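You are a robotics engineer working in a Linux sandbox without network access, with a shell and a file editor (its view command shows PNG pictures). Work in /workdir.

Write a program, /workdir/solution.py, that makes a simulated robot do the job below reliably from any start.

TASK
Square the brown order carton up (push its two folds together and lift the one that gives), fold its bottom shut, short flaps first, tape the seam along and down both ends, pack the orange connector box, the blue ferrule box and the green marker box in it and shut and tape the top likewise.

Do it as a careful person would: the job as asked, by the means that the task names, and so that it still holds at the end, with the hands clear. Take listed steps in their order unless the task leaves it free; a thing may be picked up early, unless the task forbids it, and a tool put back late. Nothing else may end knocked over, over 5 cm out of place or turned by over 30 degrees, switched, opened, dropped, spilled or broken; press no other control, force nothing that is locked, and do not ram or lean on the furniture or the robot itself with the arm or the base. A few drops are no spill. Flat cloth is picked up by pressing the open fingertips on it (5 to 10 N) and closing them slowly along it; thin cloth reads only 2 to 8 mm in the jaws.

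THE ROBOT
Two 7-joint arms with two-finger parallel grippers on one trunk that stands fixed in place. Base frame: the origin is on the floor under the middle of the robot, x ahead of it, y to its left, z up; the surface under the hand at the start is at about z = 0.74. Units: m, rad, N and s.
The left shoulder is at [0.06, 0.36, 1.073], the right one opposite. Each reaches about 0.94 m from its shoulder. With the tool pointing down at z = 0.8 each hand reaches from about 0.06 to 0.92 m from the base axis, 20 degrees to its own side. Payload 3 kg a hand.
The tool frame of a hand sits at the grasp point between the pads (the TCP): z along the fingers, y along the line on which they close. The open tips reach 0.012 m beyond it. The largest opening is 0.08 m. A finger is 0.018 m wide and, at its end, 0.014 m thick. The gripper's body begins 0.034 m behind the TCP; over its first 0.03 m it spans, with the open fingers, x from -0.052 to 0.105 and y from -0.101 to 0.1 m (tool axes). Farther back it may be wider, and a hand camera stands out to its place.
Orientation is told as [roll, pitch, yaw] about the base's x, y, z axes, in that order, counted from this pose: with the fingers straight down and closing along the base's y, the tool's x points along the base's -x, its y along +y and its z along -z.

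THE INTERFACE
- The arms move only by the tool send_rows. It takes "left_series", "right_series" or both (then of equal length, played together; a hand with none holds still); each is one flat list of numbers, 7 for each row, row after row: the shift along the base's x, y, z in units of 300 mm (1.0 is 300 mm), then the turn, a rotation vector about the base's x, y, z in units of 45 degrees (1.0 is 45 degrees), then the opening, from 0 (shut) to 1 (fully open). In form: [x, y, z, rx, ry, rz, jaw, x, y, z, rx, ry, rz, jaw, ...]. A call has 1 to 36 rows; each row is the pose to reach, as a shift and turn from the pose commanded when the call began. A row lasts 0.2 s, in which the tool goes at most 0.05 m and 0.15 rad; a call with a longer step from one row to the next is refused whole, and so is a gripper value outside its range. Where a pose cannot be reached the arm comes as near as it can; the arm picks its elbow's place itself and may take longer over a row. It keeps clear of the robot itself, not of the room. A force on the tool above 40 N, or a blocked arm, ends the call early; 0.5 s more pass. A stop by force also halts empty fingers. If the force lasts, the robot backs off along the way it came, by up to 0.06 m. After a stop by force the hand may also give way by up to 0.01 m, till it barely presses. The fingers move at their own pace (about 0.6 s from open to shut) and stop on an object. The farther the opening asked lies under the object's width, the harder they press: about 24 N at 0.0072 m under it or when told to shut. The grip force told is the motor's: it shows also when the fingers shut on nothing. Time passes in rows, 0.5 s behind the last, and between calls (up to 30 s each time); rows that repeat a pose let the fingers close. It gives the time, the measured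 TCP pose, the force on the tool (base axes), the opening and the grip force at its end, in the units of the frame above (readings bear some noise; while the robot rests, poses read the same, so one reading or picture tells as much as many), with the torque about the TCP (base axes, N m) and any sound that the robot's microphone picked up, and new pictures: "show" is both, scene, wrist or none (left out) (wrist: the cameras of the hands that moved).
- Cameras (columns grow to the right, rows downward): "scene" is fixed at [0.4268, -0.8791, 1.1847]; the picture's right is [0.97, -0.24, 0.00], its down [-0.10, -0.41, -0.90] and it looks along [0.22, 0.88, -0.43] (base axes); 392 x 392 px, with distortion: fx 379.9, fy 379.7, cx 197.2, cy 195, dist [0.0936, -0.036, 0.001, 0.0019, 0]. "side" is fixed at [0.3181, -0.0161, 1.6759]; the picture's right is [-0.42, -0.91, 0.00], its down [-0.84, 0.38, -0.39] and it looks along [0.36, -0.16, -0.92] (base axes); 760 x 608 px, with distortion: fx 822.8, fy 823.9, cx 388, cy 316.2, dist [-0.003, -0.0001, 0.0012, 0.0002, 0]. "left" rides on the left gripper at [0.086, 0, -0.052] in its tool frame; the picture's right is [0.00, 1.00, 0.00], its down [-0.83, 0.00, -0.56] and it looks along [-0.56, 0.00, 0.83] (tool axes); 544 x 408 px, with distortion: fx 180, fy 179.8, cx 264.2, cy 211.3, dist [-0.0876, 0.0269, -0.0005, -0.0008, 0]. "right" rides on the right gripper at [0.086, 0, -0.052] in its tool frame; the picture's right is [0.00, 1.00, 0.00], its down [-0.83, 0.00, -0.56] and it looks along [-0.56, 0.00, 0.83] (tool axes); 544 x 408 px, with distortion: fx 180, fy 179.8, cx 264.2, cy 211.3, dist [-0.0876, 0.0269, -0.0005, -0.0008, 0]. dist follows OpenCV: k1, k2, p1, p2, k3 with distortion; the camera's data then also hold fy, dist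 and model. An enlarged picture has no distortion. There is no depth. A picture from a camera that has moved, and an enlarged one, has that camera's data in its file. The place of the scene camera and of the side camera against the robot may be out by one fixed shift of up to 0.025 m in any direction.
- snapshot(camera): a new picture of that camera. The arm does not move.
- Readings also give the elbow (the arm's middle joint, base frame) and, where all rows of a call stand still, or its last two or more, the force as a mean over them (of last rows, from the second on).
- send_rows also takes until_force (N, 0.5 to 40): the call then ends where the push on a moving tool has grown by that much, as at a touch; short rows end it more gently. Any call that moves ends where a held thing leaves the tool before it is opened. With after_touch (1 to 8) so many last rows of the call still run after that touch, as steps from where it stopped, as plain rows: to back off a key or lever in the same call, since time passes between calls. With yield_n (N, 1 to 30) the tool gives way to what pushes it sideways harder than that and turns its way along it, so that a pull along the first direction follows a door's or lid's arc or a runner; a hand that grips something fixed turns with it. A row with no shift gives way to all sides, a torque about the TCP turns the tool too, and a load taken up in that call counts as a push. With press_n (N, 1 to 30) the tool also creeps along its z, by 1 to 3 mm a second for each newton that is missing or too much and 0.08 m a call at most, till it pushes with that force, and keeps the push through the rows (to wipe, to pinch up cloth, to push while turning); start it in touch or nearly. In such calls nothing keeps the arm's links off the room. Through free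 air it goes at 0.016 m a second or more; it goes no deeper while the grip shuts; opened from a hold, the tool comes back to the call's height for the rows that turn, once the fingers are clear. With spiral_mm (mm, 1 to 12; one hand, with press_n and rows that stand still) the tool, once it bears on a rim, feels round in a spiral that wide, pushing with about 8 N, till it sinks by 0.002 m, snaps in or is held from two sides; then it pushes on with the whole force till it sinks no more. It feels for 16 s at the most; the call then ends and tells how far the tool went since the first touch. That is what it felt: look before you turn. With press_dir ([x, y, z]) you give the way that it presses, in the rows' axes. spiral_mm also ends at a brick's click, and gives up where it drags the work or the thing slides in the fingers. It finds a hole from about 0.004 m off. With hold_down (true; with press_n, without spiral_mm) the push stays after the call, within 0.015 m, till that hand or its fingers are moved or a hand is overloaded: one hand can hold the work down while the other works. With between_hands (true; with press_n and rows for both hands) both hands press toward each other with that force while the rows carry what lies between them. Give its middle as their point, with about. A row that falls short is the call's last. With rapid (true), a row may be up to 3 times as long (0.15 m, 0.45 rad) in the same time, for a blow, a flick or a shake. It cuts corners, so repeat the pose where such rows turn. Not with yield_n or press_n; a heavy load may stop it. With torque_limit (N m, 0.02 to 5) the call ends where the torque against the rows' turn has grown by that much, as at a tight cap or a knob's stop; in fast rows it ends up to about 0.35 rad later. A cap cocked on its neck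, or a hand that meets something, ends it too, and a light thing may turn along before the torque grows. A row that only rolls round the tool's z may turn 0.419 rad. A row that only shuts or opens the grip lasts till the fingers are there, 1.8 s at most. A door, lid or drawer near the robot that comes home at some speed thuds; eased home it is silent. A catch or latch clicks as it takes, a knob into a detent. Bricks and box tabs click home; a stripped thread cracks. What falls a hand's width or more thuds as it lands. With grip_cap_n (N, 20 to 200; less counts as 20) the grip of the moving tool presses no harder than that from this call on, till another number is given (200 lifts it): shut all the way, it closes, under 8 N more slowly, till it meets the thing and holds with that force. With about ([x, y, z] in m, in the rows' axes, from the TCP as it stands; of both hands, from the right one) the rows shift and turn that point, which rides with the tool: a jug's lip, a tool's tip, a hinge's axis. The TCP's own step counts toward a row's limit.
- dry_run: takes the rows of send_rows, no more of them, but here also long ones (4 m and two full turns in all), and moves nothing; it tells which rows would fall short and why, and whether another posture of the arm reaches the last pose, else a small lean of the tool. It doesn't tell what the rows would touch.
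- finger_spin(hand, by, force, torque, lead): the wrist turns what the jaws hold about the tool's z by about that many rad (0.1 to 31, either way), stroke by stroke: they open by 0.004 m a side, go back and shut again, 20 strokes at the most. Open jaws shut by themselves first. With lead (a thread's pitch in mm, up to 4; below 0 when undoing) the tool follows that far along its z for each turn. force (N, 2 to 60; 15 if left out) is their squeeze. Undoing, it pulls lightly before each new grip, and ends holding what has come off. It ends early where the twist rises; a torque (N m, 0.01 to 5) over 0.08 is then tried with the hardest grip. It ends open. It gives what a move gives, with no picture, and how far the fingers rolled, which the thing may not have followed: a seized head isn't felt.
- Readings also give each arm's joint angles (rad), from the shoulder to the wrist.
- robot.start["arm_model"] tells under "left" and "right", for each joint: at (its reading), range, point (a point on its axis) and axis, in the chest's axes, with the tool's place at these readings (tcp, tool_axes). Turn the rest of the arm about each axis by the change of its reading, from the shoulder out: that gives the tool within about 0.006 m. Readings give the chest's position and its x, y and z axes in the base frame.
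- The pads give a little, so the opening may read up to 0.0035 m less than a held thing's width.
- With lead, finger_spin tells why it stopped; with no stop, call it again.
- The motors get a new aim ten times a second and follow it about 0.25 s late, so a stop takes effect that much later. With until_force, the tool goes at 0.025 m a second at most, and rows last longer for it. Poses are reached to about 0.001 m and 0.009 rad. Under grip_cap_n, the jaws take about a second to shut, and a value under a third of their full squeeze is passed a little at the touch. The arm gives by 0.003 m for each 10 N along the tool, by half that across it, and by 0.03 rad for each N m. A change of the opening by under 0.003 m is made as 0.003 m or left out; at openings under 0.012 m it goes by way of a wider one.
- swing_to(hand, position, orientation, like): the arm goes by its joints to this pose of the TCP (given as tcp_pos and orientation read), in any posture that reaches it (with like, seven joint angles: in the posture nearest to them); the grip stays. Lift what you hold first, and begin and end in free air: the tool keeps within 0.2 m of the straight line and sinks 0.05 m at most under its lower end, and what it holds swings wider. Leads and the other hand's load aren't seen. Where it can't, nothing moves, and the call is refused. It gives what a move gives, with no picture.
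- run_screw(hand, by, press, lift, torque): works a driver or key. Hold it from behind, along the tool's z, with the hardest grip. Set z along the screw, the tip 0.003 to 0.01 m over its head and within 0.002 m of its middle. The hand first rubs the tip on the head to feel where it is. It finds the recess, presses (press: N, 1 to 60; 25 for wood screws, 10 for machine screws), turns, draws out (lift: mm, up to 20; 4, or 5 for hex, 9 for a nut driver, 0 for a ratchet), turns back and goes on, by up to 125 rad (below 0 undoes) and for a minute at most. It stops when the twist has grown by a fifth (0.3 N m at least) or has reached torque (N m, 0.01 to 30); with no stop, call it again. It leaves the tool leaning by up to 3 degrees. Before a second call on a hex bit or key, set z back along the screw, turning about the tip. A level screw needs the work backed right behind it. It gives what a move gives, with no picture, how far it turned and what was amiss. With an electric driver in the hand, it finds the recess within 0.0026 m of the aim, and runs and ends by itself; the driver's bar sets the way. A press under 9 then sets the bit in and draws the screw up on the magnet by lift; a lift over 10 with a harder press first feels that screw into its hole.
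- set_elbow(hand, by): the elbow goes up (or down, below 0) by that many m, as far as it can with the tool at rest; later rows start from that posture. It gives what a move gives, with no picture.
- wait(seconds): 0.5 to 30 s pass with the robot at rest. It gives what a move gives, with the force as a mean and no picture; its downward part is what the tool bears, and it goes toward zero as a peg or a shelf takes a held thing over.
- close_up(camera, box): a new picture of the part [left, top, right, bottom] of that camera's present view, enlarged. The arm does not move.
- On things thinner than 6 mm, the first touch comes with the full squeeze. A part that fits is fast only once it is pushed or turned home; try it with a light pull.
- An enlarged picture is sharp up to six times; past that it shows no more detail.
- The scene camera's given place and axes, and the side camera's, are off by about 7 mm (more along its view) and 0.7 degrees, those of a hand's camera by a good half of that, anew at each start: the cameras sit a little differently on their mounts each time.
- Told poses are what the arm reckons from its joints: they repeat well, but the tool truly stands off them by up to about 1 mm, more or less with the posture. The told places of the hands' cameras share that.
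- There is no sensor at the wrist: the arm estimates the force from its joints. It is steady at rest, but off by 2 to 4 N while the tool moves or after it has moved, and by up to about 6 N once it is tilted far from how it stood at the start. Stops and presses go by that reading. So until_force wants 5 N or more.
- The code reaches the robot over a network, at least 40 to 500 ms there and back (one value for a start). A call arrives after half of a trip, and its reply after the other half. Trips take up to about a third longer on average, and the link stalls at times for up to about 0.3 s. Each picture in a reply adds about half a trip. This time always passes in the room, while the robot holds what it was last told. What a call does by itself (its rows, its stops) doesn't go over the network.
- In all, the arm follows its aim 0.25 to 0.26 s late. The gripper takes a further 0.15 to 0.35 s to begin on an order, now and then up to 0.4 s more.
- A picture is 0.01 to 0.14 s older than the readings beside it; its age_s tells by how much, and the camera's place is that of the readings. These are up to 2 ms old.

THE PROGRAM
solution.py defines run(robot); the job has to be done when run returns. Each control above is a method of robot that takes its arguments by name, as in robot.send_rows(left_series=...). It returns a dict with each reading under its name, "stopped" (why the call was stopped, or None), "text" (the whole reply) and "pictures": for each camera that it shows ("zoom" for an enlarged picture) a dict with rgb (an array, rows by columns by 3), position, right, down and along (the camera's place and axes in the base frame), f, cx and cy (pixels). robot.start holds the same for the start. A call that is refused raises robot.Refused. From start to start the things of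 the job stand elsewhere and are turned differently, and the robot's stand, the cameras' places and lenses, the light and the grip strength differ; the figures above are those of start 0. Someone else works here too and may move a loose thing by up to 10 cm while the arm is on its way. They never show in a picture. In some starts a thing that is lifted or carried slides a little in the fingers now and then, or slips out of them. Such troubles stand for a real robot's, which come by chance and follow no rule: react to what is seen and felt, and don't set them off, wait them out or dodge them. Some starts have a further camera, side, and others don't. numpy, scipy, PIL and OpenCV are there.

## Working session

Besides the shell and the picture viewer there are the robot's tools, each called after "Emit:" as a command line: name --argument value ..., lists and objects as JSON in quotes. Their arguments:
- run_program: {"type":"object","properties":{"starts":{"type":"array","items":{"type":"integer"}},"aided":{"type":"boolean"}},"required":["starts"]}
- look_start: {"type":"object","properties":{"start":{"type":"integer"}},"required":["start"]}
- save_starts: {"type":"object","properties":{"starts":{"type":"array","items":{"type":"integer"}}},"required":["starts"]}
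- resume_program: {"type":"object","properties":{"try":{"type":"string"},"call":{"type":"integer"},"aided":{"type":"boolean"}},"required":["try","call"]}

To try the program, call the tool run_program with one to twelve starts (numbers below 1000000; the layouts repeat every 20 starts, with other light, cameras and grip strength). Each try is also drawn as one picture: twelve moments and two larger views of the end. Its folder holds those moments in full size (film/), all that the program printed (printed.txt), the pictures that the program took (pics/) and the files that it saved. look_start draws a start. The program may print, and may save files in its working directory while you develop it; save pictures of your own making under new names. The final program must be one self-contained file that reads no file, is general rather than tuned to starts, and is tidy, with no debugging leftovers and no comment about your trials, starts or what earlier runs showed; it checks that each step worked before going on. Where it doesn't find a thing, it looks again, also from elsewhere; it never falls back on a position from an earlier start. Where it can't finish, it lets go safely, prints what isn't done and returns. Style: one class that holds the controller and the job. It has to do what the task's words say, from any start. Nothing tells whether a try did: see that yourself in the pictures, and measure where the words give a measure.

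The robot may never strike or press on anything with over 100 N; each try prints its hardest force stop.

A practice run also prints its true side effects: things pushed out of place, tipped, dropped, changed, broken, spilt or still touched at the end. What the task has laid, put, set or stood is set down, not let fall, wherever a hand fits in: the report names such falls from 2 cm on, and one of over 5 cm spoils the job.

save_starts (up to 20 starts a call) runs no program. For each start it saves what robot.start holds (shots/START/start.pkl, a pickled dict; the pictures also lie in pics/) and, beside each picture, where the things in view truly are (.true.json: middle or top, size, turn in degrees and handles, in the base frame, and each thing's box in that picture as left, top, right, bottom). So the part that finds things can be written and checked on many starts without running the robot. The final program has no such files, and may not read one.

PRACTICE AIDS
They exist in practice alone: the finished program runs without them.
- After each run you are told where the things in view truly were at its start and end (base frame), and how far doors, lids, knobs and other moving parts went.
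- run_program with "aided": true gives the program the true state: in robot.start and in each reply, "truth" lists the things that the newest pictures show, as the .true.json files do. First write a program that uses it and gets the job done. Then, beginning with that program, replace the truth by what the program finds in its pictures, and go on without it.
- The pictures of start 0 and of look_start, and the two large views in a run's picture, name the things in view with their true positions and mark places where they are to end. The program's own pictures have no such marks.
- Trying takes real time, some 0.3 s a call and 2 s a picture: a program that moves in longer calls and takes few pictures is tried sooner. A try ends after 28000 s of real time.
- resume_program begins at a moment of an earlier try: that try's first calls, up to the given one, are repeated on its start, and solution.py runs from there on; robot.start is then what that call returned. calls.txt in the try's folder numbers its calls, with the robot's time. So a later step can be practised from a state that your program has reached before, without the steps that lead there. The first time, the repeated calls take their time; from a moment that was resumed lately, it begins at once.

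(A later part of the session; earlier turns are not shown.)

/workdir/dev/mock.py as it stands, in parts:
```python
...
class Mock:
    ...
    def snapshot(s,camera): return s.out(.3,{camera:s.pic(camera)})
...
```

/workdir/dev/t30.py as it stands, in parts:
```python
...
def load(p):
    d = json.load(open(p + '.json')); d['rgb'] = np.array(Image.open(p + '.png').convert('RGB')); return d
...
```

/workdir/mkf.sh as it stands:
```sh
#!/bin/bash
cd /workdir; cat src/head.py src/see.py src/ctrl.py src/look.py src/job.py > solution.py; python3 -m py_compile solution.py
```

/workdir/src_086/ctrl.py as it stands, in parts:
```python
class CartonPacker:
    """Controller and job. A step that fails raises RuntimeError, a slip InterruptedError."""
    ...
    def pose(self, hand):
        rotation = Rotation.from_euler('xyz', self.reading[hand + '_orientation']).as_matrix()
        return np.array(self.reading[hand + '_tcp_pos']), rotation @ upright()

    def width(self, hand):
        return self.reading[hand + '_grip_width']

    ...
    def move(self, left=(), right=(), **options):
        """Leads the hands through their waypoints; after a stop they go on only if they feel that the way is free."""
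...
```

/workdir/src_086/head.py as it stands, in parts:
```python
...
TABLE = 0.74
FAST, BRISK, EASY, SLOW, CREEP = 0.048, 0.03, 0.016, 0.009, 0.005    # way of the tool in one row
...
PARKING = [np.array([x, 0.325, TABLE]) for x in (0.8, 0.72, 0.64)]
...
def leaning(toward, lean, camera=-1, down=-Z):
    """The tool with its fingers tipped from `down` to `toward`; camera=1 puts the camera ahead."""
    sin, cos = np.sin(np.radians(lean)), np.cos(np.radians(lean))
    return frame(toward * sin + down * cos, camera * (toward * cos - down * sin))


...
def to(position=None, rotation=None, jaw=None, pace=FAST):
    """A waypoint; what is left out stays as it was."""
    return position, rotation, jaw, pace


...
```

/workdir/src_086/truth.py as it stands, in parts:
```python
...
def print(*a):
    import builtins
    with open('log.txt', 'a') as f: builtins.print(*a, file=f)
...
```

View /workdir/v.png

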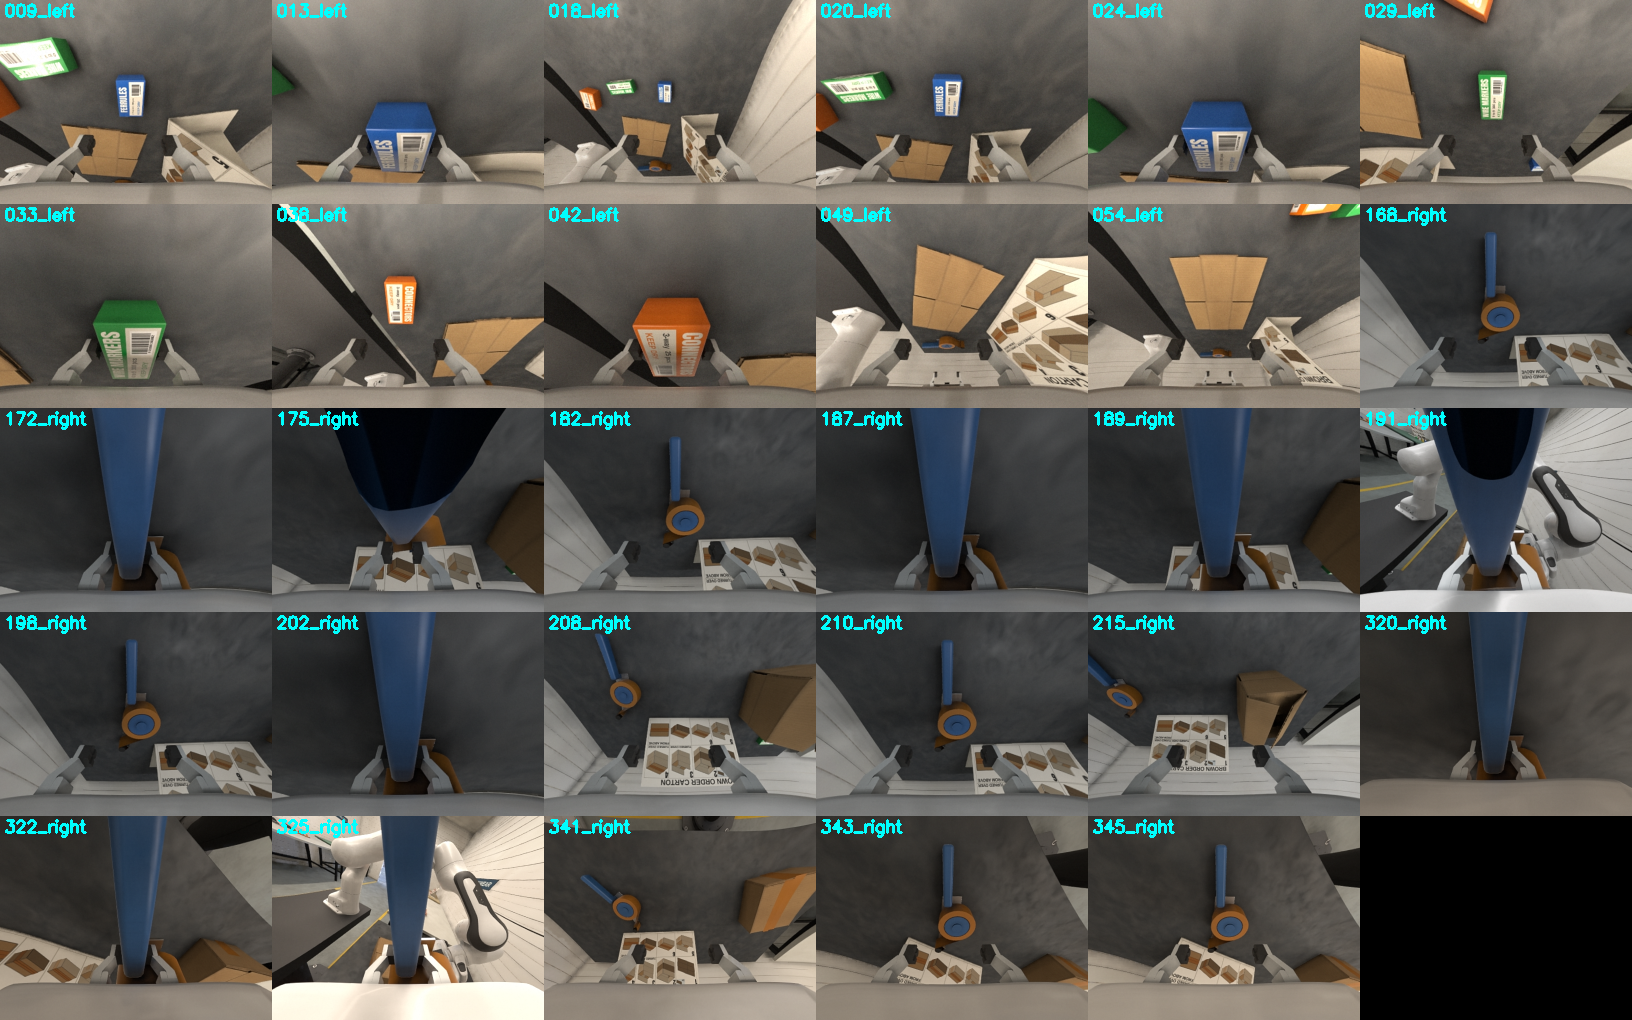

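```bash
cd /workdir; sed -n 20,32p runs/086_start176/calls.txt | tr '\n' ';'; cat src/head.py src/see.py src/ctrl.py src/look.py src/job.py > solution.py; cat >> solution.py <<'E'

def run(robot):
    s = CartonPacker(robot); s.aim['left'] = (*s.pose('left'), 0)
    grip = s.pose('left')[0]; goal = PARKING[1] + Z * (grip[2] - TABLE + 0.001)
    print(grip, s.width('left'), s.reading['t'])
    try:
        s.move([to(grip + Z * 0.05), to(goal + Z * 0.05, leaning(Y, 0, 1)), to(goal + Z * 0.008, pace=EASY), to(goal, pace=SLOW), to(jaw=0.88), to(goal + Z * 0.09)])
    except InterruptedError as e: print(e)
    print(s.reading['t'], s.pose('left')[0], s.heard); robot.snapshot(camera='left')
E
```

```text
20 24.6 s snapshot;21 26.4 s send_rows;22 30.6 s send_rows;23 33.6 s send_rows;24 33.8 s snapshot;25 34.9 s send_rows;26 37.1 s send_rows;27 37.2 s snapshot;28 39.0 s send_rows;29 43.6 s send_rows;30 46.7 s send_rows;31 46.8 s snapshot;32 47.9 s send_rows;
```

Emit:
resume_program --try "086_start176" --call 28

```text
start 176: the program ran to its end; ended at 44 s after 2 calls; force stops 0; side effects: none; picture: runs/087_start176/film.png
truly, at the start (base frame, m): brown order carton middle [0.484, -0.185, 0.742], turned -108.0 degrees; orange connector box middle [0.308, 0.077, 0.76], turned -113.0 degrees; brown order carton inside top [0.442, -0.172, 0.823], turned -108.0 degrees; blue ferrule box middle [0.615, 0.023, 0.758], turned 81.0 degrees; green marker box middle [0.472, 0.118, 0.756], turned 180.0 degrees; brown order carton back wall middle [0.436, -0.338, 0.751], turned to 178.0 degrees (shut 90.0, open 0.0); brown order carton back top flap middle [0.523, -0.365, 0.751], turned to 0.0 degrees (shut 90.0, open 0.0); brown order carton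 left wall middle [0.494, -0.157, 0.748], turned to 2.0 degrees (shut 90.0, open 0.0); brown order carton front top flap middle [0.572, -0.213, 0.742], turned to 0.0 degrees (shut 90.0, open 0.0); brown order carton back bottom flap middle [0.349, -0.31, 0.751], turned to 0.0 degrees (shut 90.0, open 0.0); brown order carton left top flap middle [0.577, -0.183, 0.748], turned to 0.0 degrees (shut 90.0, open 0.0); brown order carton right bottom flap middle [0.343, -0.34, 0.745], turned to -0.0 degrees (shut 90.0, open 0.0); brown order carton front bottom flap middle [0.397, -0.158, 0.742], turned to 0.0 degrees (shut 90.0, open 0.0); brown order carton left bottom flap middle [0.41, -0.13, 0.748], turned to 0.0 degrees (shut 90.0, open 0.0); carton leaflet middle [0.799, -0.28, 0.873], turned -90.0 degrees; blue tape gun middle [0.424, -0.616, 0.769], turned 10.0 degrees
truly, at the end (base frame, m): brown order carton middle [0.484, -0.185, 0.742], turned -108.0 degrees; orange connector box middle [0.308, 0.077, 0.76], turned -113.0 degrees; brown order carton inside top [0.442, -0.172, 0.823], turned -108.0 degrees; blue ferrule box middle [0.8, 0.327, 0.758], turned 90.0 degrees; green marker box middle [0.72, 0.326, 0.756], turned 90.0 degrees; brown order carton back top flap middle [0.523, -0.365, 0.751], turned to 0.0 degrees (shut 90.0, open 0.0); brown order carton back wall middle [0.436, -0.338, 0.751], turned to 178.0 degrees (shut 90.0, open 0.0); brown order carton back bottom flap middle [0.349, -0.31, 0.751], turned to 0.0 degrees (shut 90.0, open 0.0); brown order carton right bottom flap middle [0.343, -0.34, 0.745], turned to -0.0 degrees (shut 90.0, open 0.0); brown order carton front top flap middle [0.572, -0.213, 0.742], turned to 0.0 degrees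 (shut 90.0, open 0.0); brown order carton left top flap middle [0.577, -0.183, 0.748], turned to 0.0 degrees (shut 90.0, open 0.0); brown order carton left wall middle [0.494, -0.157, 0.748], turned to 2.0 degrees (shut 90.0, open 0.0); carton leaflet middle [0.799, -0.28, 0.873], turned -90.0 degrees; blue tape gun middle [0.424, -0.616, 0.769], turned 10.0 degrees; brown order carton front bottom flap middle [0.397, -0.158, 0.742], turned to 0.0 degrees (shut 90.0, open 0.0); brown order carton left bottom flap middle [0.41, -0.13, 0.748], turned to 0.0 degrees (shut 90.0, open 0.0)
truly, parts that move: brown order carton back wall turns from 90 (shut) to 0 (open) degrees: 178 at the start, 178 to 178 on the way, 178 at the end; brown order carton back top flap turns from 90 (shut) to 0 (open) degrees: 0 at the start, 0 to 0 on the way, 0 at the end; brown order carton left wall turns from 90 (shut) to 0 (open) degrees: 2 at the start, 2 to 2 on the way, 2 at the end; brown order carton front top flap turns from 90 (shut) to 0 (open) degrees: 0 at the start, 0 to 0 on the way, 0 at the end; brown order carton back bottom flap turns from 90 (shut) to 0 (open) degrees: 0 at the start, 0 to 0 on the way, 0 at the end; brown order carton left top flap turns from 90 (shut) to 0 (open) degrees: 0 at the start, 0 to 0 on the way, 0 at the end; brown order carton right bottom flap turns from 90 (shut) to 0 (open) degrees: -0 at the start, -0 to -0 on the way, -0 at the end; brown order carton front bottom flap turns from 90 (shut) to 0 (open) degrees: 0 at the start, 0 to 0 on the way, 0 at the end
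[0.4738 0.1156 0.7613] 0.0466 39.0
44.2 [0.7198 0.3253 0.8527]
```

```bash
cd /workdir; printf 'def run(robot):\n    print(robot.start["text"][:900]); robot.wait(seconds=1)\n' > solution.py
```

```text
(no output)
```

Emit:
resume_program --try "086_start176" --call 29

```text
start 176: the program ran to its end; ended at 45 s after 1 calls; force stops 0; side effects: none; picture: runs/088_start176/film.png
truly, at the start (base frame, m): brown order carton middle [0.484, -0.185, 0.742], turned -108.0 degrees; orange connector box middle [0.308, 0.077, 0.76], turned -113.0 degrees; brown order carton inside top [0.442, -0.172, 0.823], turned -108.0 degrees; blue ferrule box middle [0.615, 0.023, 0.758], turned 81.0 degrees; green marker box middle [0.472, 0.118, 0.756], turned 180.0 degrees; brown order carton back wall middle [0.436, -0.338, 0.751], turned to 178.0 degrees (shut 90.0, open 0.0); brown order carton back top flap middle [0.523, -0.365, 0.751], turned to 0.0 degrees (shut 90.0, open 0.0); brown order carton left wall middle [0.494, -0.157, 0.748], turned to 2.0 degrees (shut 90.0, open 0.0); brown order carton front top flap middle [0.572, -0.213, 0.742], turned to 0.0 degrees (shut 90.0, open 0.0); brown order carton back bottom flap middle [0.349, -0.31, 0.751], turned to 0.0 degrees (shut 90.0, open 0.0); brown order carton left top flap middle [0.577, -0.183, 0.748], turned to 0.0 degrees (shut 90.0, open 0.0); brown order carton right bottom flap middle [0.343, -0.34, 0.745], turned to -0.0 degrees (shut 90.0, open 0.0); brown order carton front bottom flap middle [0.397, -0.158, 0.742], turned to 0.0 degrees (shut 90.0, open 0.0); brown order carton left bottom flap middle [0.41, -0.13, 0.748], turned to 0.0 degrees (shut 90.0, open 0.0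); carton leaflet middle [0.799, -0.28, 0.873], turned -90.0 degrees; blue tape gun middle [0.424, -0.616, 0.769], turned 10.0 degrees
truly, at the end (base frame, m): brown order carton middle [0.484, -0.185, 0.742], turned -108.0 degrees; orange connector box middle [0.308, 0.077, 0.76], turned -113.0 degrees; brown order carton inside top [0.442, -0.172, 0.823], turned -108.0 degrees; blue ferrule box middle [0.801, 0.327, 0.758], turned 90.0 degrees; green marker box middle [0.72, 0.326, 0.756], turned 90.0 degrees; brown order carton back top flap middle [0.523, -0.365, 0.751], turned to 0.0 degrees (shut 90.0, open 0.0); brown order carton back wall middle [0.436, -0.338, 0.751], turned to 178.0 degrees (shut 90.0, open 0.0); brown order carton back bottom flap middle [0.349, -0.31, 0.751], turned to 0.0 degrees (shut 90.0, open 0.0); brown order carton right bottom flap middle [0.343, -0.34, 0.745], turned to -0.0 degrees (shut 90.0, open 0.0); brown order carton front top flap middle [0.572, -0.213, 0.742], turned to 0.0 degrees (shut 90.0, open 0.0); brown order carton left top flap middle [0.577, -0.183, 0.748], turned to 0.0 degrees (shut 90.0, open 0.0); brown order carton left wall middle [0.494, -0.157, 0.748], turned to 2.0 degrees (shut 90.0, open 0.0); carton leaflet middle [0.799, -0.28, 0.873], turned -90.0 degrees; blue tape gun middle [0.424, -0.616, 0.769], turned 10.0 degrees; brown order carton front bottom flap middle [0.397, -0.158, 0.742], turned to 0.0 degrees (shut 90.0, open 0.0); brown order carton left bottom flap middle [0.41, -0.13, 0.748], turned to 0.0 degrees (shut 90.0, open 0.0)
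truly, parts that move: brown order carton back wall turns from 90 (shut) to 0 (open) degrees: 178 at the start, 178 to 178 on the way, 178 at the end; brown order carton back top flap turns from 90 (shut) to 0 (open) degrees: 0 at the start, 0 to 0 on the way, 0 at the end; brown order carton left wall turns from 90 (shut) to 0 (open) degrees: 2 at the start, 2 to 2 on the way, 2 at the end; brown order carton front top flap turns from 90 (shut) to 0 (open) degrees: 0 at the start, 0 to 0 on the way, 0 at the end; brown order carton back bottom flap turns from 90 (shut) to 0 (open) degrees: 0 at the start, 0 to 0 on the way, 0 at the end; brown order carton left top flap turns from 90 (shut) to 0 (open) degrees: 0 at the start, 0 to 0 on the way, 0 at the end; brown order carton right bottom flap turns from 90 (shut) to 0 (open) degrees: -0 at the start, -0 to -0 on the way, -0 at the end; brown order carton front bottom flap turns from 90 (shut) to 0 (open) degrees: 0 at the start, 0 to 0 on the way, 0 at the end
t: 43.6
left_tcp_pos: [0.7203, 0.3253, 0.8516]
left_orientation: [-0.002, -0.002, -1.573]
left_contact_force: [2.4, -2.2, -0.6]
left_moment: [0.27, 0.2, -0.07]
left_grip_width: 0.0706
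left_grasp_force: 0.0
left_joint angles: [0.183, 0.625, -0.145, 1.768, 0.124, 0.759, -1.597]
left_elbow: [0.309, 0.3261, 1.282]
right_tcp_pos: [0.5003, -0.3596, 1.0596]
right_orientation: [0.005, 0.002, 1.572]
right_contact_force: [0.0, 1.7, 2.8]
right_moment: [-0.24, -0.14, -0.01]
right_grip_width: 0.0801
right_grasp_force: 0.2
right_joint angles: [0.374, -0.326, -0.354, 2.429, -0.131, 1.028, -1.466]
right_elbow: [0.0438, -0.3972, 1.397]
left joints allow a turn about the tool's z of: [2.618, -4.189]
chest position: [0.0001, -0.0001, 1.0731]
chest axes: [[1.0, 0.0, -0.0002], [0.0, 1.0, 0.0], [0.0002, 0.0, 1.0]]
```

```bash
cd /workdir; python - <<'E'
import glob, json, cv2, numpy as np
fs = sorted(glob.glob('runs/086_start176/pics/*_left.png'), key=lambda p: int(p.split('/')[-1].split('_')[0]))
out=[]
for f in fs:
    n=int(f.split('/')[-1][:3]); p=json.load(open(f[:-3]+'json'))['position']
    if 54<=n<=262:
        im=cv2.imread(f).astype(int); m=((im[...,1]>im[...,0]*1.4+10)&(im[...,1]>im[...,2]*1.3+10)).astype(np.uint8)
        if m.sum()<15: continue
        y,x=[int(np.median(a)) for a in np.nonzero(m)]; y=np.clip(y,45,363); x=np.clip(x,45,499)
        c=cv2.resize(im[y-45:y+45,x-45:x+45].astype(np.uint8),(180,180),interpolation=cv2.INTER_CUBIC); cv2.putText(c,str(n),(4,16),0,0.5,(255,255,0),1); out.append(c)
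while len(out)%8: out.append(out[0]*0)
cv2.imwrite('v.png',np.vstack([np.hstack(out[i:i+8]) for i in range(0,len(out),8)]))
E
```

```text
(no output)
```

View /workdir/v.png

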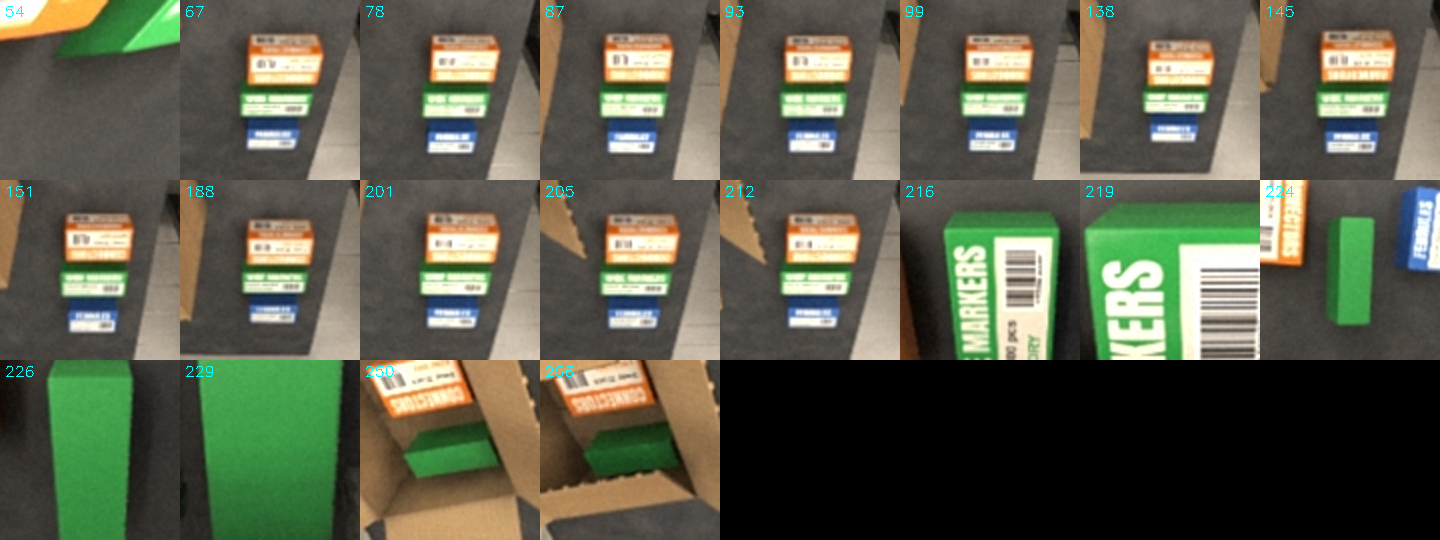

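```bash
cd /workdir; ./mkf.sh; cmp solution.py src_086/solution_clean.py && echo same
```

```text
same
```

Emit:
run_program --starts '[184,185,186,187,188,189,190,191,192,193,194,195]' --aided false

```text
start 184: the program ran to its end; ended at 787 s after 290 calls; force stops 0; side effects: none; picture: runs/089_start184/film.png
truly, at the start (base frame, m): brown order carton middle [0.61, -0.179, 0.742], turned -79.0 degrees; orange connector box middle [0.464, 0.026, 0.76], turned 154.0 degrees; brown order carton inside top [0.567, -0.188, 0.823], turned -79.0 degrees; blue ferrule box middle [0.75, 0.095, 0.758], turned 93.0 degrees; green marker box middle [0.61, 0.067, 0.756], turned -43.0 degrees; brown order carton front bottom flap middle [0.521, -0.197, 0.742], turned to 0.0 degrees (shut 90.0, open 0.0); brown order carton back bottom flap middle [0.552, -0.353, 0.751], turned to 0.0 degrees (shut 90.0, open 0.0); brown order carton left bottom flap middle [0.519, -0.166, 0.748], turned to 0.0 degrees (shut 90.0, open 0.0); brown order carton left top flap middle [0.69, -0.132, 0.748], turned to 0.0 degrees (shut 90.0, open 0.0); brown order carton right bottom flap middle [0.561, -0.382, 0.745], turned to -0.0 degrees (shut 90.0, open 0.0); brown order carton left wall middle [0.605, -0.149, 0.748], turned to 2.0 degrees (shut 90.0, open 0.0); brown order carton back wall middle [0.641, -0.336, 0.751], turned to 178.0 degrees (shut 90.0, open 0.0); brown order carton front top flap middle [0.7, -0.161, 0.742], turned to 0.0 degrees (shut 90.0, open 0.0); brown order carton right wall middle [0.647, -0.366, 0.745], turned to 2.0 degrees (shut 90.0, open 0.0); brown order carton back top flap middle [0.731, -0.318, 0.751], turned to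 0.0 degrees (shut 90.0, open 0.0); blue tape gun middle [0.593, -0.562, 0.769], turned 22.0 degrees
truly, at the end (base frame, m): brown order carton middle [0.481, 0.201, 0.792], turned 14.0 degrees; orange connector box middle [0.503, 0.117, 0.763], turned -75.0 degrees; brown order carton inside top [0.501, 0.122, 0.748], turned 14.0 degrees; green marker box middle [0.429, 0.098, 0.763], turned 105.0 degrees; brown order carton left top flap middle [0.435, 0.107, 0.839], turned to 89.9 degrees (shut 90.0, open 0.0); brown order carton front top flap middle [0.491, 0.162, 0.843], turned to 90.1 degrees (shut 90.0, open 0.0); brown order carton back top flap middle [0.518, 0.084, 0.843], turned to 90.1 degrees (shut 90.0, open 0.0); brown order carton left wall middle [0.396, 0.095, 0.792], turned to 87.6 degrees (shut 90.0, open 0.0); brown order carton back wall middle [0.527, 0.044, 0.792], turned to 92.4 degrees (shut 90.0, open 0.0); brown order carton left bottom flap middle [0.435, 0.107, 0.745], turned to 89.7 degrees (shut 90.0, open 0.0); brown order carton front bottom flap middle [0.491, 0.162, 0.742], turned to 90.0 degrees (shut 90.0, open 0.0); brown order carton back bottom flap middle [0.518, 0.084, 0.742], turned to 90.0 degrees (shut 90.0, open 0.0)
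truly, parts that move: brown order carton front bottom flap turns from 90 (shut) to 0 (open) degrees: 0 at the start, -0.4 to 90.3 on the way, 90 at the end; brown order carton back bottom flap turns from 90 (shut) to 0 (open) degrees: 0 at the start, -0.2 to 90.3 on the way, 90 at the end; brown order carton left bottom flap turns from 90 (shut) to 0 (open) degrees: 0 at the start, 0 to 167.2 on the way, 89.7 at the end; brown order carton left top flap turns from 90 (shut) to 0 (open) degrees: 0 at the start, -85.1 to 102.3 on the way, 89.9 at the end; brown order carton right bottom flap turns from 90 (shut) to 0 (open) degrees: -0 at the start, -0 to 166.3 on the way, 89.7 at the end; brown order carton left wall turns from 90 (shut) to 0 (open) degrees: 2 at the start, 2 to 89.8 on the way, 87.6 at the end; brown order carton back wall turns from 90 (shut) to 0 (open) degrees: 178 at the start, 90.3 to 178 on the way, 92.4 at the end; brown order carton front top flap turns from 90 (shut) to 0 (open) degrees: 0 at the start, -44.9 to 90.3 on the way, 90.1 at the end
The carton is packed and taped.

start 185: the program ran to its end; ended at 674 s after 280 calls; force stops 0; side effects: none; picture: runs/089_start185/film.png
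truly, at the start (base frame, m): brown order carton middle [0.556, -0.112, 0.742], turned -116.0 degrees; orange connector box middle [0.453, 0.244, 0.76], turned -92.0 degrees; brown order carton inside top [0.516, -0.093, 0.823], turned -116.0 degrees; blue ferrule box middle [0.388, 0.043, 0.758], turned 10.0 degrees; green marker box middle [0.578, 0.152, 0.756], turned 123.0 degrees; brown order carton back top flap middle [0.569, -0.296, 0.751], turned to 0.0 degrees (shut 90.0, open 0.0); blue tape gun middle [0.615, -0.449, 0.769], turned 12.0 degrees; brown order carton back wall middle [0.487, -0.256, 0.751], turned to 178.0 degrees (shut 90.0, open 0.0); brown order carton front top flap middle [0.638, -0.152, 0.742], turned to 0.0 degrees (shut 90.0, open 0.0); brown order carton left top flap middle [0.648, -0.123, 0.748], turned to 0.0 degrees (shut 90.0, open 0.0); brown order carton back bottom flap middle [0.404, -0.217, 0.751], turned to 0.0 degrees (shut 90.0, open 0.0); brown order carton left wall middle [0.569, -0.085, 0.748], turned to 2.0 degrees (shut 90.0, open 0.0); brown order carton front bottom flap middle [0.474, -0.073, 0.742], turned to 0.0 degrees (shut 90.0, open 0.0); brown order carton left bottom flap middle [0.49, -0.047, 0.748], turned to 0.0 degrees (shut 90.0, open 0.0); carton leaflet middle [0.921, -0.108, 0.873], turned -92.0 degrees
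truly, at the end (base frame, m): brown order carton middle [0.483, 0.2, 0.792], turned 14.0 degrees; orange connector box middle [0.505, 0.116, 0.763], turned 105.0 degrees; brown order carton inside top [0.503, 0.121, 0.748], turned 14.0 degrees; blue ferrule box middle [0.572, 0.135, 0.765], turned 104.0 degrees; green marker box middle [0.433, 0.097, 0.763], turned -73.0 degrees; brown order carton left top flap middle [0.437, 0.105, 0.839], turned to 89.8 degrees (shut 90.0, open 0.0); brown order carton front top flap middle [0.493, 0.16, 0.843], turned to 90.1 degrees (shut 90.0, open 0.0); brown order carton back top flap middle [0.519, 0.082, 0.843], turned to 90.1 degrees (shut 90.0, open 0.0); brown order carton left wall middle [0.398, 0.094, 0.792], turned to 87.8 degrees (shut 90.0, open 0.0); brown order carton back wall middle [0.529, 0.043, 0.792], turned to 92.2 degrees (shut 90.0, open 0.0); brown order carton right top flap middle [0.576, 0.138, 0.839], turned to 89.8 degrees (shut 90.0, open 0.0); brown order carton left bottom flap middle [0.437, 0.105, 0.745], turned to 89.7 degrees (shut 90.0, open 0.0); brown order carton front bottom flap middle [0.493, 0.16, 0.742], turned to 90.0 degrees (shut 90.0, open 0.0); brown order carton back bottom flap middle [0.519, 0.082, 0.742], turned to 90.0 degrees (shut 90.0, open 0.0); brown order carton right wall middle [0.615, 0.149, 0.792], turned to 87.8 degrees (shut 90.0, open 0.0)
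truly, parts that move: brown order carton back top flap turns from 90 (shut) to 0 (open) degrees: 0 at the start, -44.6 to 90.3 on the way, 90.1 at the end; brown order carton back wall turns from 90 (shut) to 0 (open) degrees: 178 at the start, 90.1 to 178 on the way, 92.2 at the end; brown order carton front top flap turns from 90 (shut) to 0 (open) degrees: 0 at the start, -44.8 to 90.3 on the way, 90.1 at the end; brown order carton left top flap turns from 90 (shut) to 0 (open) degrees: 0 at the start, -43.1 to 102.2 on the way, 89.8 at the end; brown order carton back bottom flap turns from 90 (shut) to 0 (open) degrees: 0 at the start, 0 to 90.3 on the way, 90 at the end; brown order carton left wall turns from 90 (shut) to 0 (open) degrees: 2 at the start, 2 to 90 on the way, 87.8 at the end; brown order carton front bottom flap turns from 90 (shut) to 0 (open) degrees: 0 at the start, 0 to 90.3 on the way, 90 at the end; brown order carton left bottom flap turns from 90 (shut) to 0 (open) degrees: 0 at the start, 0 to 165 on the way, 89.7 at the end
The carton is packed and taped.

start 186: the program ran to its end; ended at 799 s after 287 calls; force stops 0; side effects: none; picture: runs/089_start186/film.png
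truly, at the start (base frame, m): brown order carton middle [0.505, -0.017, 0.742], turned -87.0 degrees; orange connector box middle [0.522, 0.329, 0.76], turned -110.0 degrees; brown order carton inside top [0.461, -0.019, 0.823], turned -87.0 degrees; blue ferrule box middle [0.697, 0.145, 0.758], turned -54.0 degrees; green marker box middle [0.494, 0.196, 0.756], turned -126.0 degrees; brown order carton back top flap middle [0.604, -0.172, 0.751], turned to 0.0 degrees (shut 90.0, open 0.0); brown order carton back wall middle [0.513, -0.176, 0.751], turned to 178.0 degrees (shut 90.0, open 0.0); brown order carton front top flap middle [0.596, -0.012, 0.742], turned to 0.0 degrees (shut 90.0, open 0.0); brown order carton left top flap middle [0.591, 0.018, 0.748], turned to 0.0 degrees (shut 90.0, open 0.0); brown order carton left wall middle [0.504, 0.014, 0.748], turned to 2.0 degrees (shut 90.0, open 0.0); brown order carton back bottom flap middle [0.422, -0.181, 0.751], turned to 0.0 degrees (shut 90.0, open 0.0); blue tape gun middle [0.585, -0.375, 0.769], turned 28.0 degrees; carton leaflet middle [0.925, -0.11, 0.873], turned -93.0 degrees; brown order carton front bottom flap middle [0.414, -0.021, 0.742], turned to 0.0 degrees (shut 90.0, open 0.0); brown order carton left bottom flap middle [0.416, 0.009, 0.748], turned to 0.0 degrees (shut 90.0, open 0.0)
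truly, at the end (base frame, m): brown order carton middle [0.483, 0.2, 0.792], turned 14.0 degrees; orange connector box middle [0.504, 0.116, 0.765], turned 104.0 degrees; brown order carton inside top [0.503, 0.12, 0.748], turned 14.0 degrees; blue ferrule box middle [0.57, 0.134, 0.765], turned 103.0 degrees; green marker box middle [0.428, 0.098, 0.763], turned 104.0 degrees; brown order carton left top flap middle [0.436, 0.105, 0.839], turned to 89.8 degrees (shut 90.0, open 0.0); brown order carton front top flap middle [0.493, 0.16, 0.843], turned to 90.1 degrees (shut 90.0, open 0.0); brown order carton back top flap middle [0.518, 0.082, 0.843], turned to 90.1 degrees (shut 90.0, open 0.0); brown order carton left wall middle [0.397, 0.094, 0.792], turned to 87.9 degrees (shut 90.0, open 0.0); brown order carton back wall middle [0.528, 0.042, 0.792], turned to 92.1 degrees (shut 90.0, open 0.0); brown order carton right top flap middle [0.575, 0.136, 0.839], turned to 89.8 degrees (shut 90.0, open 0.0); brown order carton left bottom flap middle [0.436, 0.105, 0.745], turned to 89.7 degrees (shut 90.0, open 0.0); brown order carton front bottom flap middle [0.493, 0.16, 0.742], turned to 90.0 degrees (shut 90.0, open 0.0); brown order carton back bottom flap middle [0.518, 0.082, 0.742], turned to 90.0 degrees (shut 90.0, open 0.0); brown order carton right wall middle [0.614, 0.147, 0.792], turned to 87.9 degrees (shut 90.0, open 0.0)
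truly, parts that move: brown order carton back top flap turns from 90 (shut) to 0 (open) degrees: 0 at the start, -44.7 to 90.3 on the way, 90.1 at the end; brown order carton back wall turns from 90 (shut) to 0 (open) degrees: 178 at the start, 90 to 178 on the way, 92.1 at the end; brown order carton front top flap turns from 90 (shut) to 0 (open) degrees: 0 at the start, -44.4 to 90.3 on the way, 90.1 at the end; brown order carton left top flap turns from 90 (shut) to 0 (open) degrees: 0 at the start, -42.7 to 102.6 on the way, 89.8 at the end; brown order carton left wall turns from 90 (shut) to 0 (open) degrees: 2 at the start, 2 to 90 on the way, 87.9 at the end; brown order carton back bottom flap turns from 90 (shut) to 0 (open) degrees: 0 at the start, -0.2 to 90.3 on the way, 90 at the end; brown order carton front bottom flap turns from 90 (shut) to 0 (open) degrees: 0 at the start, -0.2 to 90.3 on the way, 90 at the end; brown order carton left bottom flap turns from 90 (shut) to 0 (open) degrees: 0 at the start, 0 to 166.5 on the way, 89.7 at the end
The carton is packed and taped.

start 187: the program ran to its end; ended at 698 s after 280 calls; force stops 0; side effects: none; picture: runs/089_start187/film.png
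truly, at the start (base frame, m): brown order carton middle [0.477, -0.124, 0.742], turned -57.0 degrees; orange connector box middle [0.606, 0.073, 0.76], turned -15.0 degrees; brown order carton inside top [0.439, -0.148, 0.823], turned -57.0 degrees; blue ferrule box middle [0.514, 0.267, 0.758], turned 14.0 degrees; green marker box middle [0.65, 0.224, 0.756], turned 77.0 degrees; brown order carton back top flap middle [0.64, -0.209, 0.751], turned to 0.0 degrees (shut 90.0, open 0.0); brown order carton back wall middle [0.562, -0.259, 0.751], turned to 178.0 degrees (shut 90.0, open 0.0); brown order carton left top flap middle [0.534, -0.051, 0.748], turned to 0.0 degrees (shut 90.0, open 0.0); brown order carton back bottom flap middle [0.485, -0.308, 0.751], turned to 0.0 degrees (shut 90.0, open 0.0); brown order carton front top flap middle [0.554, -0.075, 0.742], turned to 0.0 degrees (shut 90.0, open 0.0); brown order carton left wall middle [0.46, -0.098, 0.748], turned to 2.0 degrees (shut 90.0, open 0.0); brown order carton front bottom flap middle [0.4, -0.173, 0.742], turned to 0.0 degrees (shut 90.0, open 0.0); carton leaflet middle [0.945, -0.103, 0.873], turned -92.0 degrees; brown order carton left bottom flap middle [0.387, -0.145, 0.748], turned to 0.0 degrees (shut 90.0, open 0.0); blue tape gun middle [0.634, -0.523, 0.769], turned 1.0 degrees
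truly, at the end (base frame, m): brown order carton middle [0.482, 0.201, 0.792], turned 14.0 degrees; orange connector box middle [0.504, 0.116, 0.763], turned 103.0 degrees; brown order carton inside top [0.501, 0.121, 0.748], turned 14.0 degrees; blue ferrule box middle [0.568, 0.133, 0.765], turned 106.0 degrees; green marker box middle [0.429, 0.099, 0.763], turned -77.0 degrees; brown order carton left top flap middle [0.435, 0.107, 0.839], turned to 89.8 degrees (shut 90.0, open 0.0); brown order carton front top flap middle [0.492, 0.161, 0.843], turned to 90.1 degrees (shut 90.0, open 0.0); brown order carton back top flap middle [0.517, 0.083, 0.843], turned to 90.1 degrees (shut 90.0, open 0.0); brown order carton left wall middle [0.396, 0.095, 0.792], turned to 87.6 degrees (shut 90.0, open 0.0); brown order carton back wall middle [0.527, 0.043, 0.792], turned to 92.4 degrees (shut 90.0, open 0.0); brown order carton right top flap middle [0.574, 0.137, 0.839], turned to 89.8 degrees (shut 90.0, open 0.0); brown order carton left bottom flap middle [0.435, 0.107, 0.745], turned to 89.7 degrees (shut 90.0, open 0.0); brown order carton front bottom flap middle [0.492, 0.161, 0.742], turned to 90.0 degrees (shut 90.0, open 0.0); brown order carton back bottom flap middle [0.517, 0.083, 0.742], turned to 90.0 degrees (shut 90.0, open 0.0); brown order carton right wall middle [0.613, 0.148, 0.792], turned to 87.6 degrees (shut 90.0, open 0.0)
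truly, parts that move: brown order carton back top flap turns from 90 (shut) to 0 (open) degrees: 0 at the start, -44.8 to 90.3 on the way, 90.1 at the end; brown order carton back wall turns from 90 (shut) to 0 (open) degrees: 178 at the start, 89.7 to 178 on the way, 92.4 at the end; brown order carton left top flap turns from 90 (shut) to 0 (open) degrees: 0 at the start, -43.8 to 103.7 on the way, 89.8 at the end; brown order carton back bottom flap turns from 90 (shut) to 0 (open) degrees: 0 at the start, -0.5 to 90.3 on the way, 90 at the end; brown order carton front top flap turns from 90 (shut) to 0 (open) degrees: 0 at the start, -44.4 to 90.3 on the way, 90.1 at the end; brown order carton left wall turns from 90 (shut) to 0 (open) degrees: 2 at the start, 2 to 90.3 on the way, 87.6 at the end; brown order carton front bottom flap turns from 90 (shut) to 0 (open) degrees: 0 at the start, -0.6 to 90.3 on the way, 90 at the end; brown order carton left bottom flap turns from 90 (shut) to 0 (open) degrees: 0 at the start, 0 to 166.8 on the way, 89.7 at the end
The carton is packed and taped.

start 188: the program ran to its end; ended at 709 s after 282 calls; force stops 0; side effects: none; picture: runs/089_start188/film.png
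truly, at the start (base frame, m): brown order carton middle [0.527, -0.145, 0.742], turned -107.0 degrees; orange connector box middle [0.487, 0.18, 0.76], turned -32.0 degrees; brown order carton inside top [0.485, -0.131, 0.823], turned -107.0 degrees; blue ferrule box middle [0.554, 0.081, 0.758], turned -3.0 degrees; green marker box middle [0.687, 0.091, 0.756], turned -10.0 degrees; brown order carton back wall middle [0.48, -0.297, 0.751], turned to 178.0 degrees (shut 90.0, open 0.0); brown order carton back top flap middle [0.567, -0.324, 0.751], turned to 0.0 degrees (shut 90.0, open 0.0); brown order carton front top flap middle [0.614, -0.172, 0.742], turned to 0.0 degrees (shut 90.0, open 0.0); brown order carton left wall middle [0.536, -0.116, 0.748], turned to 2.0 degrees (shut 90.0, open 0.0); brown order carton left top flap middle [0.62, -0.142, 0.748], turned to 0.0 degrees (shut 90.0, open 0.0); brown order carton back bottom flap middle [0.392, -0.27, 0.751], turned to 0.0 degrees (shut 90.0, open 0.0); brown order carton right bottom flap middle [0.387, -0.3, 0.745], turned to -0.0 degrees (shut 90.0, open 0.0); brown order carton front bottom flap middle [0.44, -0.117, 0.742], turned to 0.0 degrees (shut 90.0, open 0.0); brown order carton left bottom flap middle [0.453, -0.09, 0.748], turned to 0.0 degrees (shut 90.0, open 0.0); blue tape gun middle [0.611, -0.54, 0.769], turned 22.0 degrees; carton leaflet middle [0.875, -0.157, 0.873], turned -87.0 degrees
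truly, at the end (base frame, m): brown order carton middle [0.482, 0.201, 0.792], turned 14.0 degrees; orange connector box middle [0.506, 0.117, 0.765], turned 104.0 degrees; brown order carton inside top [0.503, 0.122, 0.748], turned 14.0 degrees; blue ferrule box middle [0.57, 0.136, 0.765], turned 104.0 degrees; green marker box middle [0.434, 0.101, 0.763], turned 105.0 degrees; brown order carton left top flap middle [0.437, 0.106, 0.839], turned to 89.8 degrees (shut 90.0, open 0.0); brown order carton front top flap middle [0.492, 0.162, 0.843], turned to 90.1 degrees (shut 90.0, open 0.0); brown order carton back top flap middle [0.519, 0.084, 0.843], turned to 90.1 degrees (shut 90.0, open 0.0); brown order carton left wall middle [0.398, 0.094, 0.792], turned to 87.6 degrees (shut 90.0, open 0.0); brown order carton back wall middle [0.53, 0.044, 0.792], turned to 92.4 degrees (shut 90.0, open 0.0); brown order carton left bottom flap middle [0.437, 0.106, 0.745], turned to 89.7 degrees (shut 90.0, open 0.0); brown order carton front bottom flap middle [0.492, 0.162, 0.742], turned to 90.0 degrees (shut 90.0, open 0.0); brown order carton back bottom flap middle [0.519, 0.084, 0.742], turned to 90.0 degrees (shut 90.0, open 0.0); brown order carton right wall middle [0.614, 0.151, 0.792], turned to 87.6 degrees (shut 90.0, open 0.0)
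truly, parts that move: brown order carton back wall turns from 90 (shut) to 0 (open) degrees: 178 at the start, 89.7 to 178 on the way, 92.4 at the end; brown order carton back top flap turns from 90 (shut) to 0 (open) degrees: 0 at the start, -44.1 to 90.3 on the way, 90.1 at the end; brown order carton front top flap turns from 90 (shut) to 0 (open) degrees: 0 at the start, -44.6 to 90.3 on the way, 90.1 at the end; brown order carton left wall turns from 90 (shut) to 0 (open) degrees: 2 at the start, 2 to 90.3 on the way, 87.6 at the end; brown order carton left top flap turns from 90 (shut) to 0 (open) degrees: 0 at the start, -42.5 to 103.9 on the way, 89.8 at the end; brown order carton back bottom flap turns from 90 (shut) to 0 (open) degrees: 0 at the start, -0.3 to 90.3 on the way, 90 at the end; brown order carton right bottom flap turns from 90 (shut) to 0 (open) degrees: -0 at the start, -0 to 166.2 on the way, 89.7 at the end; brown order carton front bottom flap turns from 90 (shut) to 0 (open) degrees: 0 at the start, -0.4 to 90.3 on the way, 90 at the end
The carton is packed and taped.

start 189: the program ran to its end; ended at 58 s after 42 calls; force stops 0; side effects: none; picture: runs/089_start189/film.png
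truly, at the start (base frame, m): brown order carton middle [0.442, -0.21, 0.742], turned -63.0 degrees; orange connector box middle [0.319, 0.002, 0.76], turned 57.0 degrees; brown order carton inside top [0.402, -0.23, 0.823], turned -63.0 degrees; blue ferrule box middle [0.42, -0.011, 0.758], turned 67.0 degrees; green marker box middle [0.567, 0.02, 0.756], turned 128.0 degrees; brown order carton back bottom flap middle [0.433, -0.394, 0.751], turned to 0.0 degrees (shut 90.0, open 0.0); brown order carton back wall middle [0.514, -0.352, 0.751], turned to 178.0 degrees (shut 90.0, open 0.0); brown order carton right bottom flap middle [0.45, -0.419, 0.745], turned to -0.0 degrees (shut 90.0, open 0.0); blue tape gun middle [0.439, -0.593, 0.769], turned 17.0 degrees; brown order carton back top flap middle [0.596, -0.311, 0.751], turned to 0.0 degrees (shut 90.0, open 0.0); brown order carton front bottom flap middle [0.36, -0.251, 0.742], turned to 0.0 degrees (shut 90.0, open 0.0); brown order carton left bottom flap middle [0.35, -0.223, 0.748], turned to 0.0 degrees (shut 90.0, open 0.0); brown order carton left wall middle [0.428, -0.183, 0.748], turned to 2.0 degrees (shut 90.0, open 0.0); brown order carton left top flap middle [0.506, -0.143, 0.748], turned to 0.0 degrees (shut 90.0, open 0.0); brown order carton front top flap middle [0.523, -0.168, 0.742], turned to 0.0 degrees (shut 90.0, open 0.0); carton leaflet middle [0.777, -0.247, 0.873], turned -83.0 degrees
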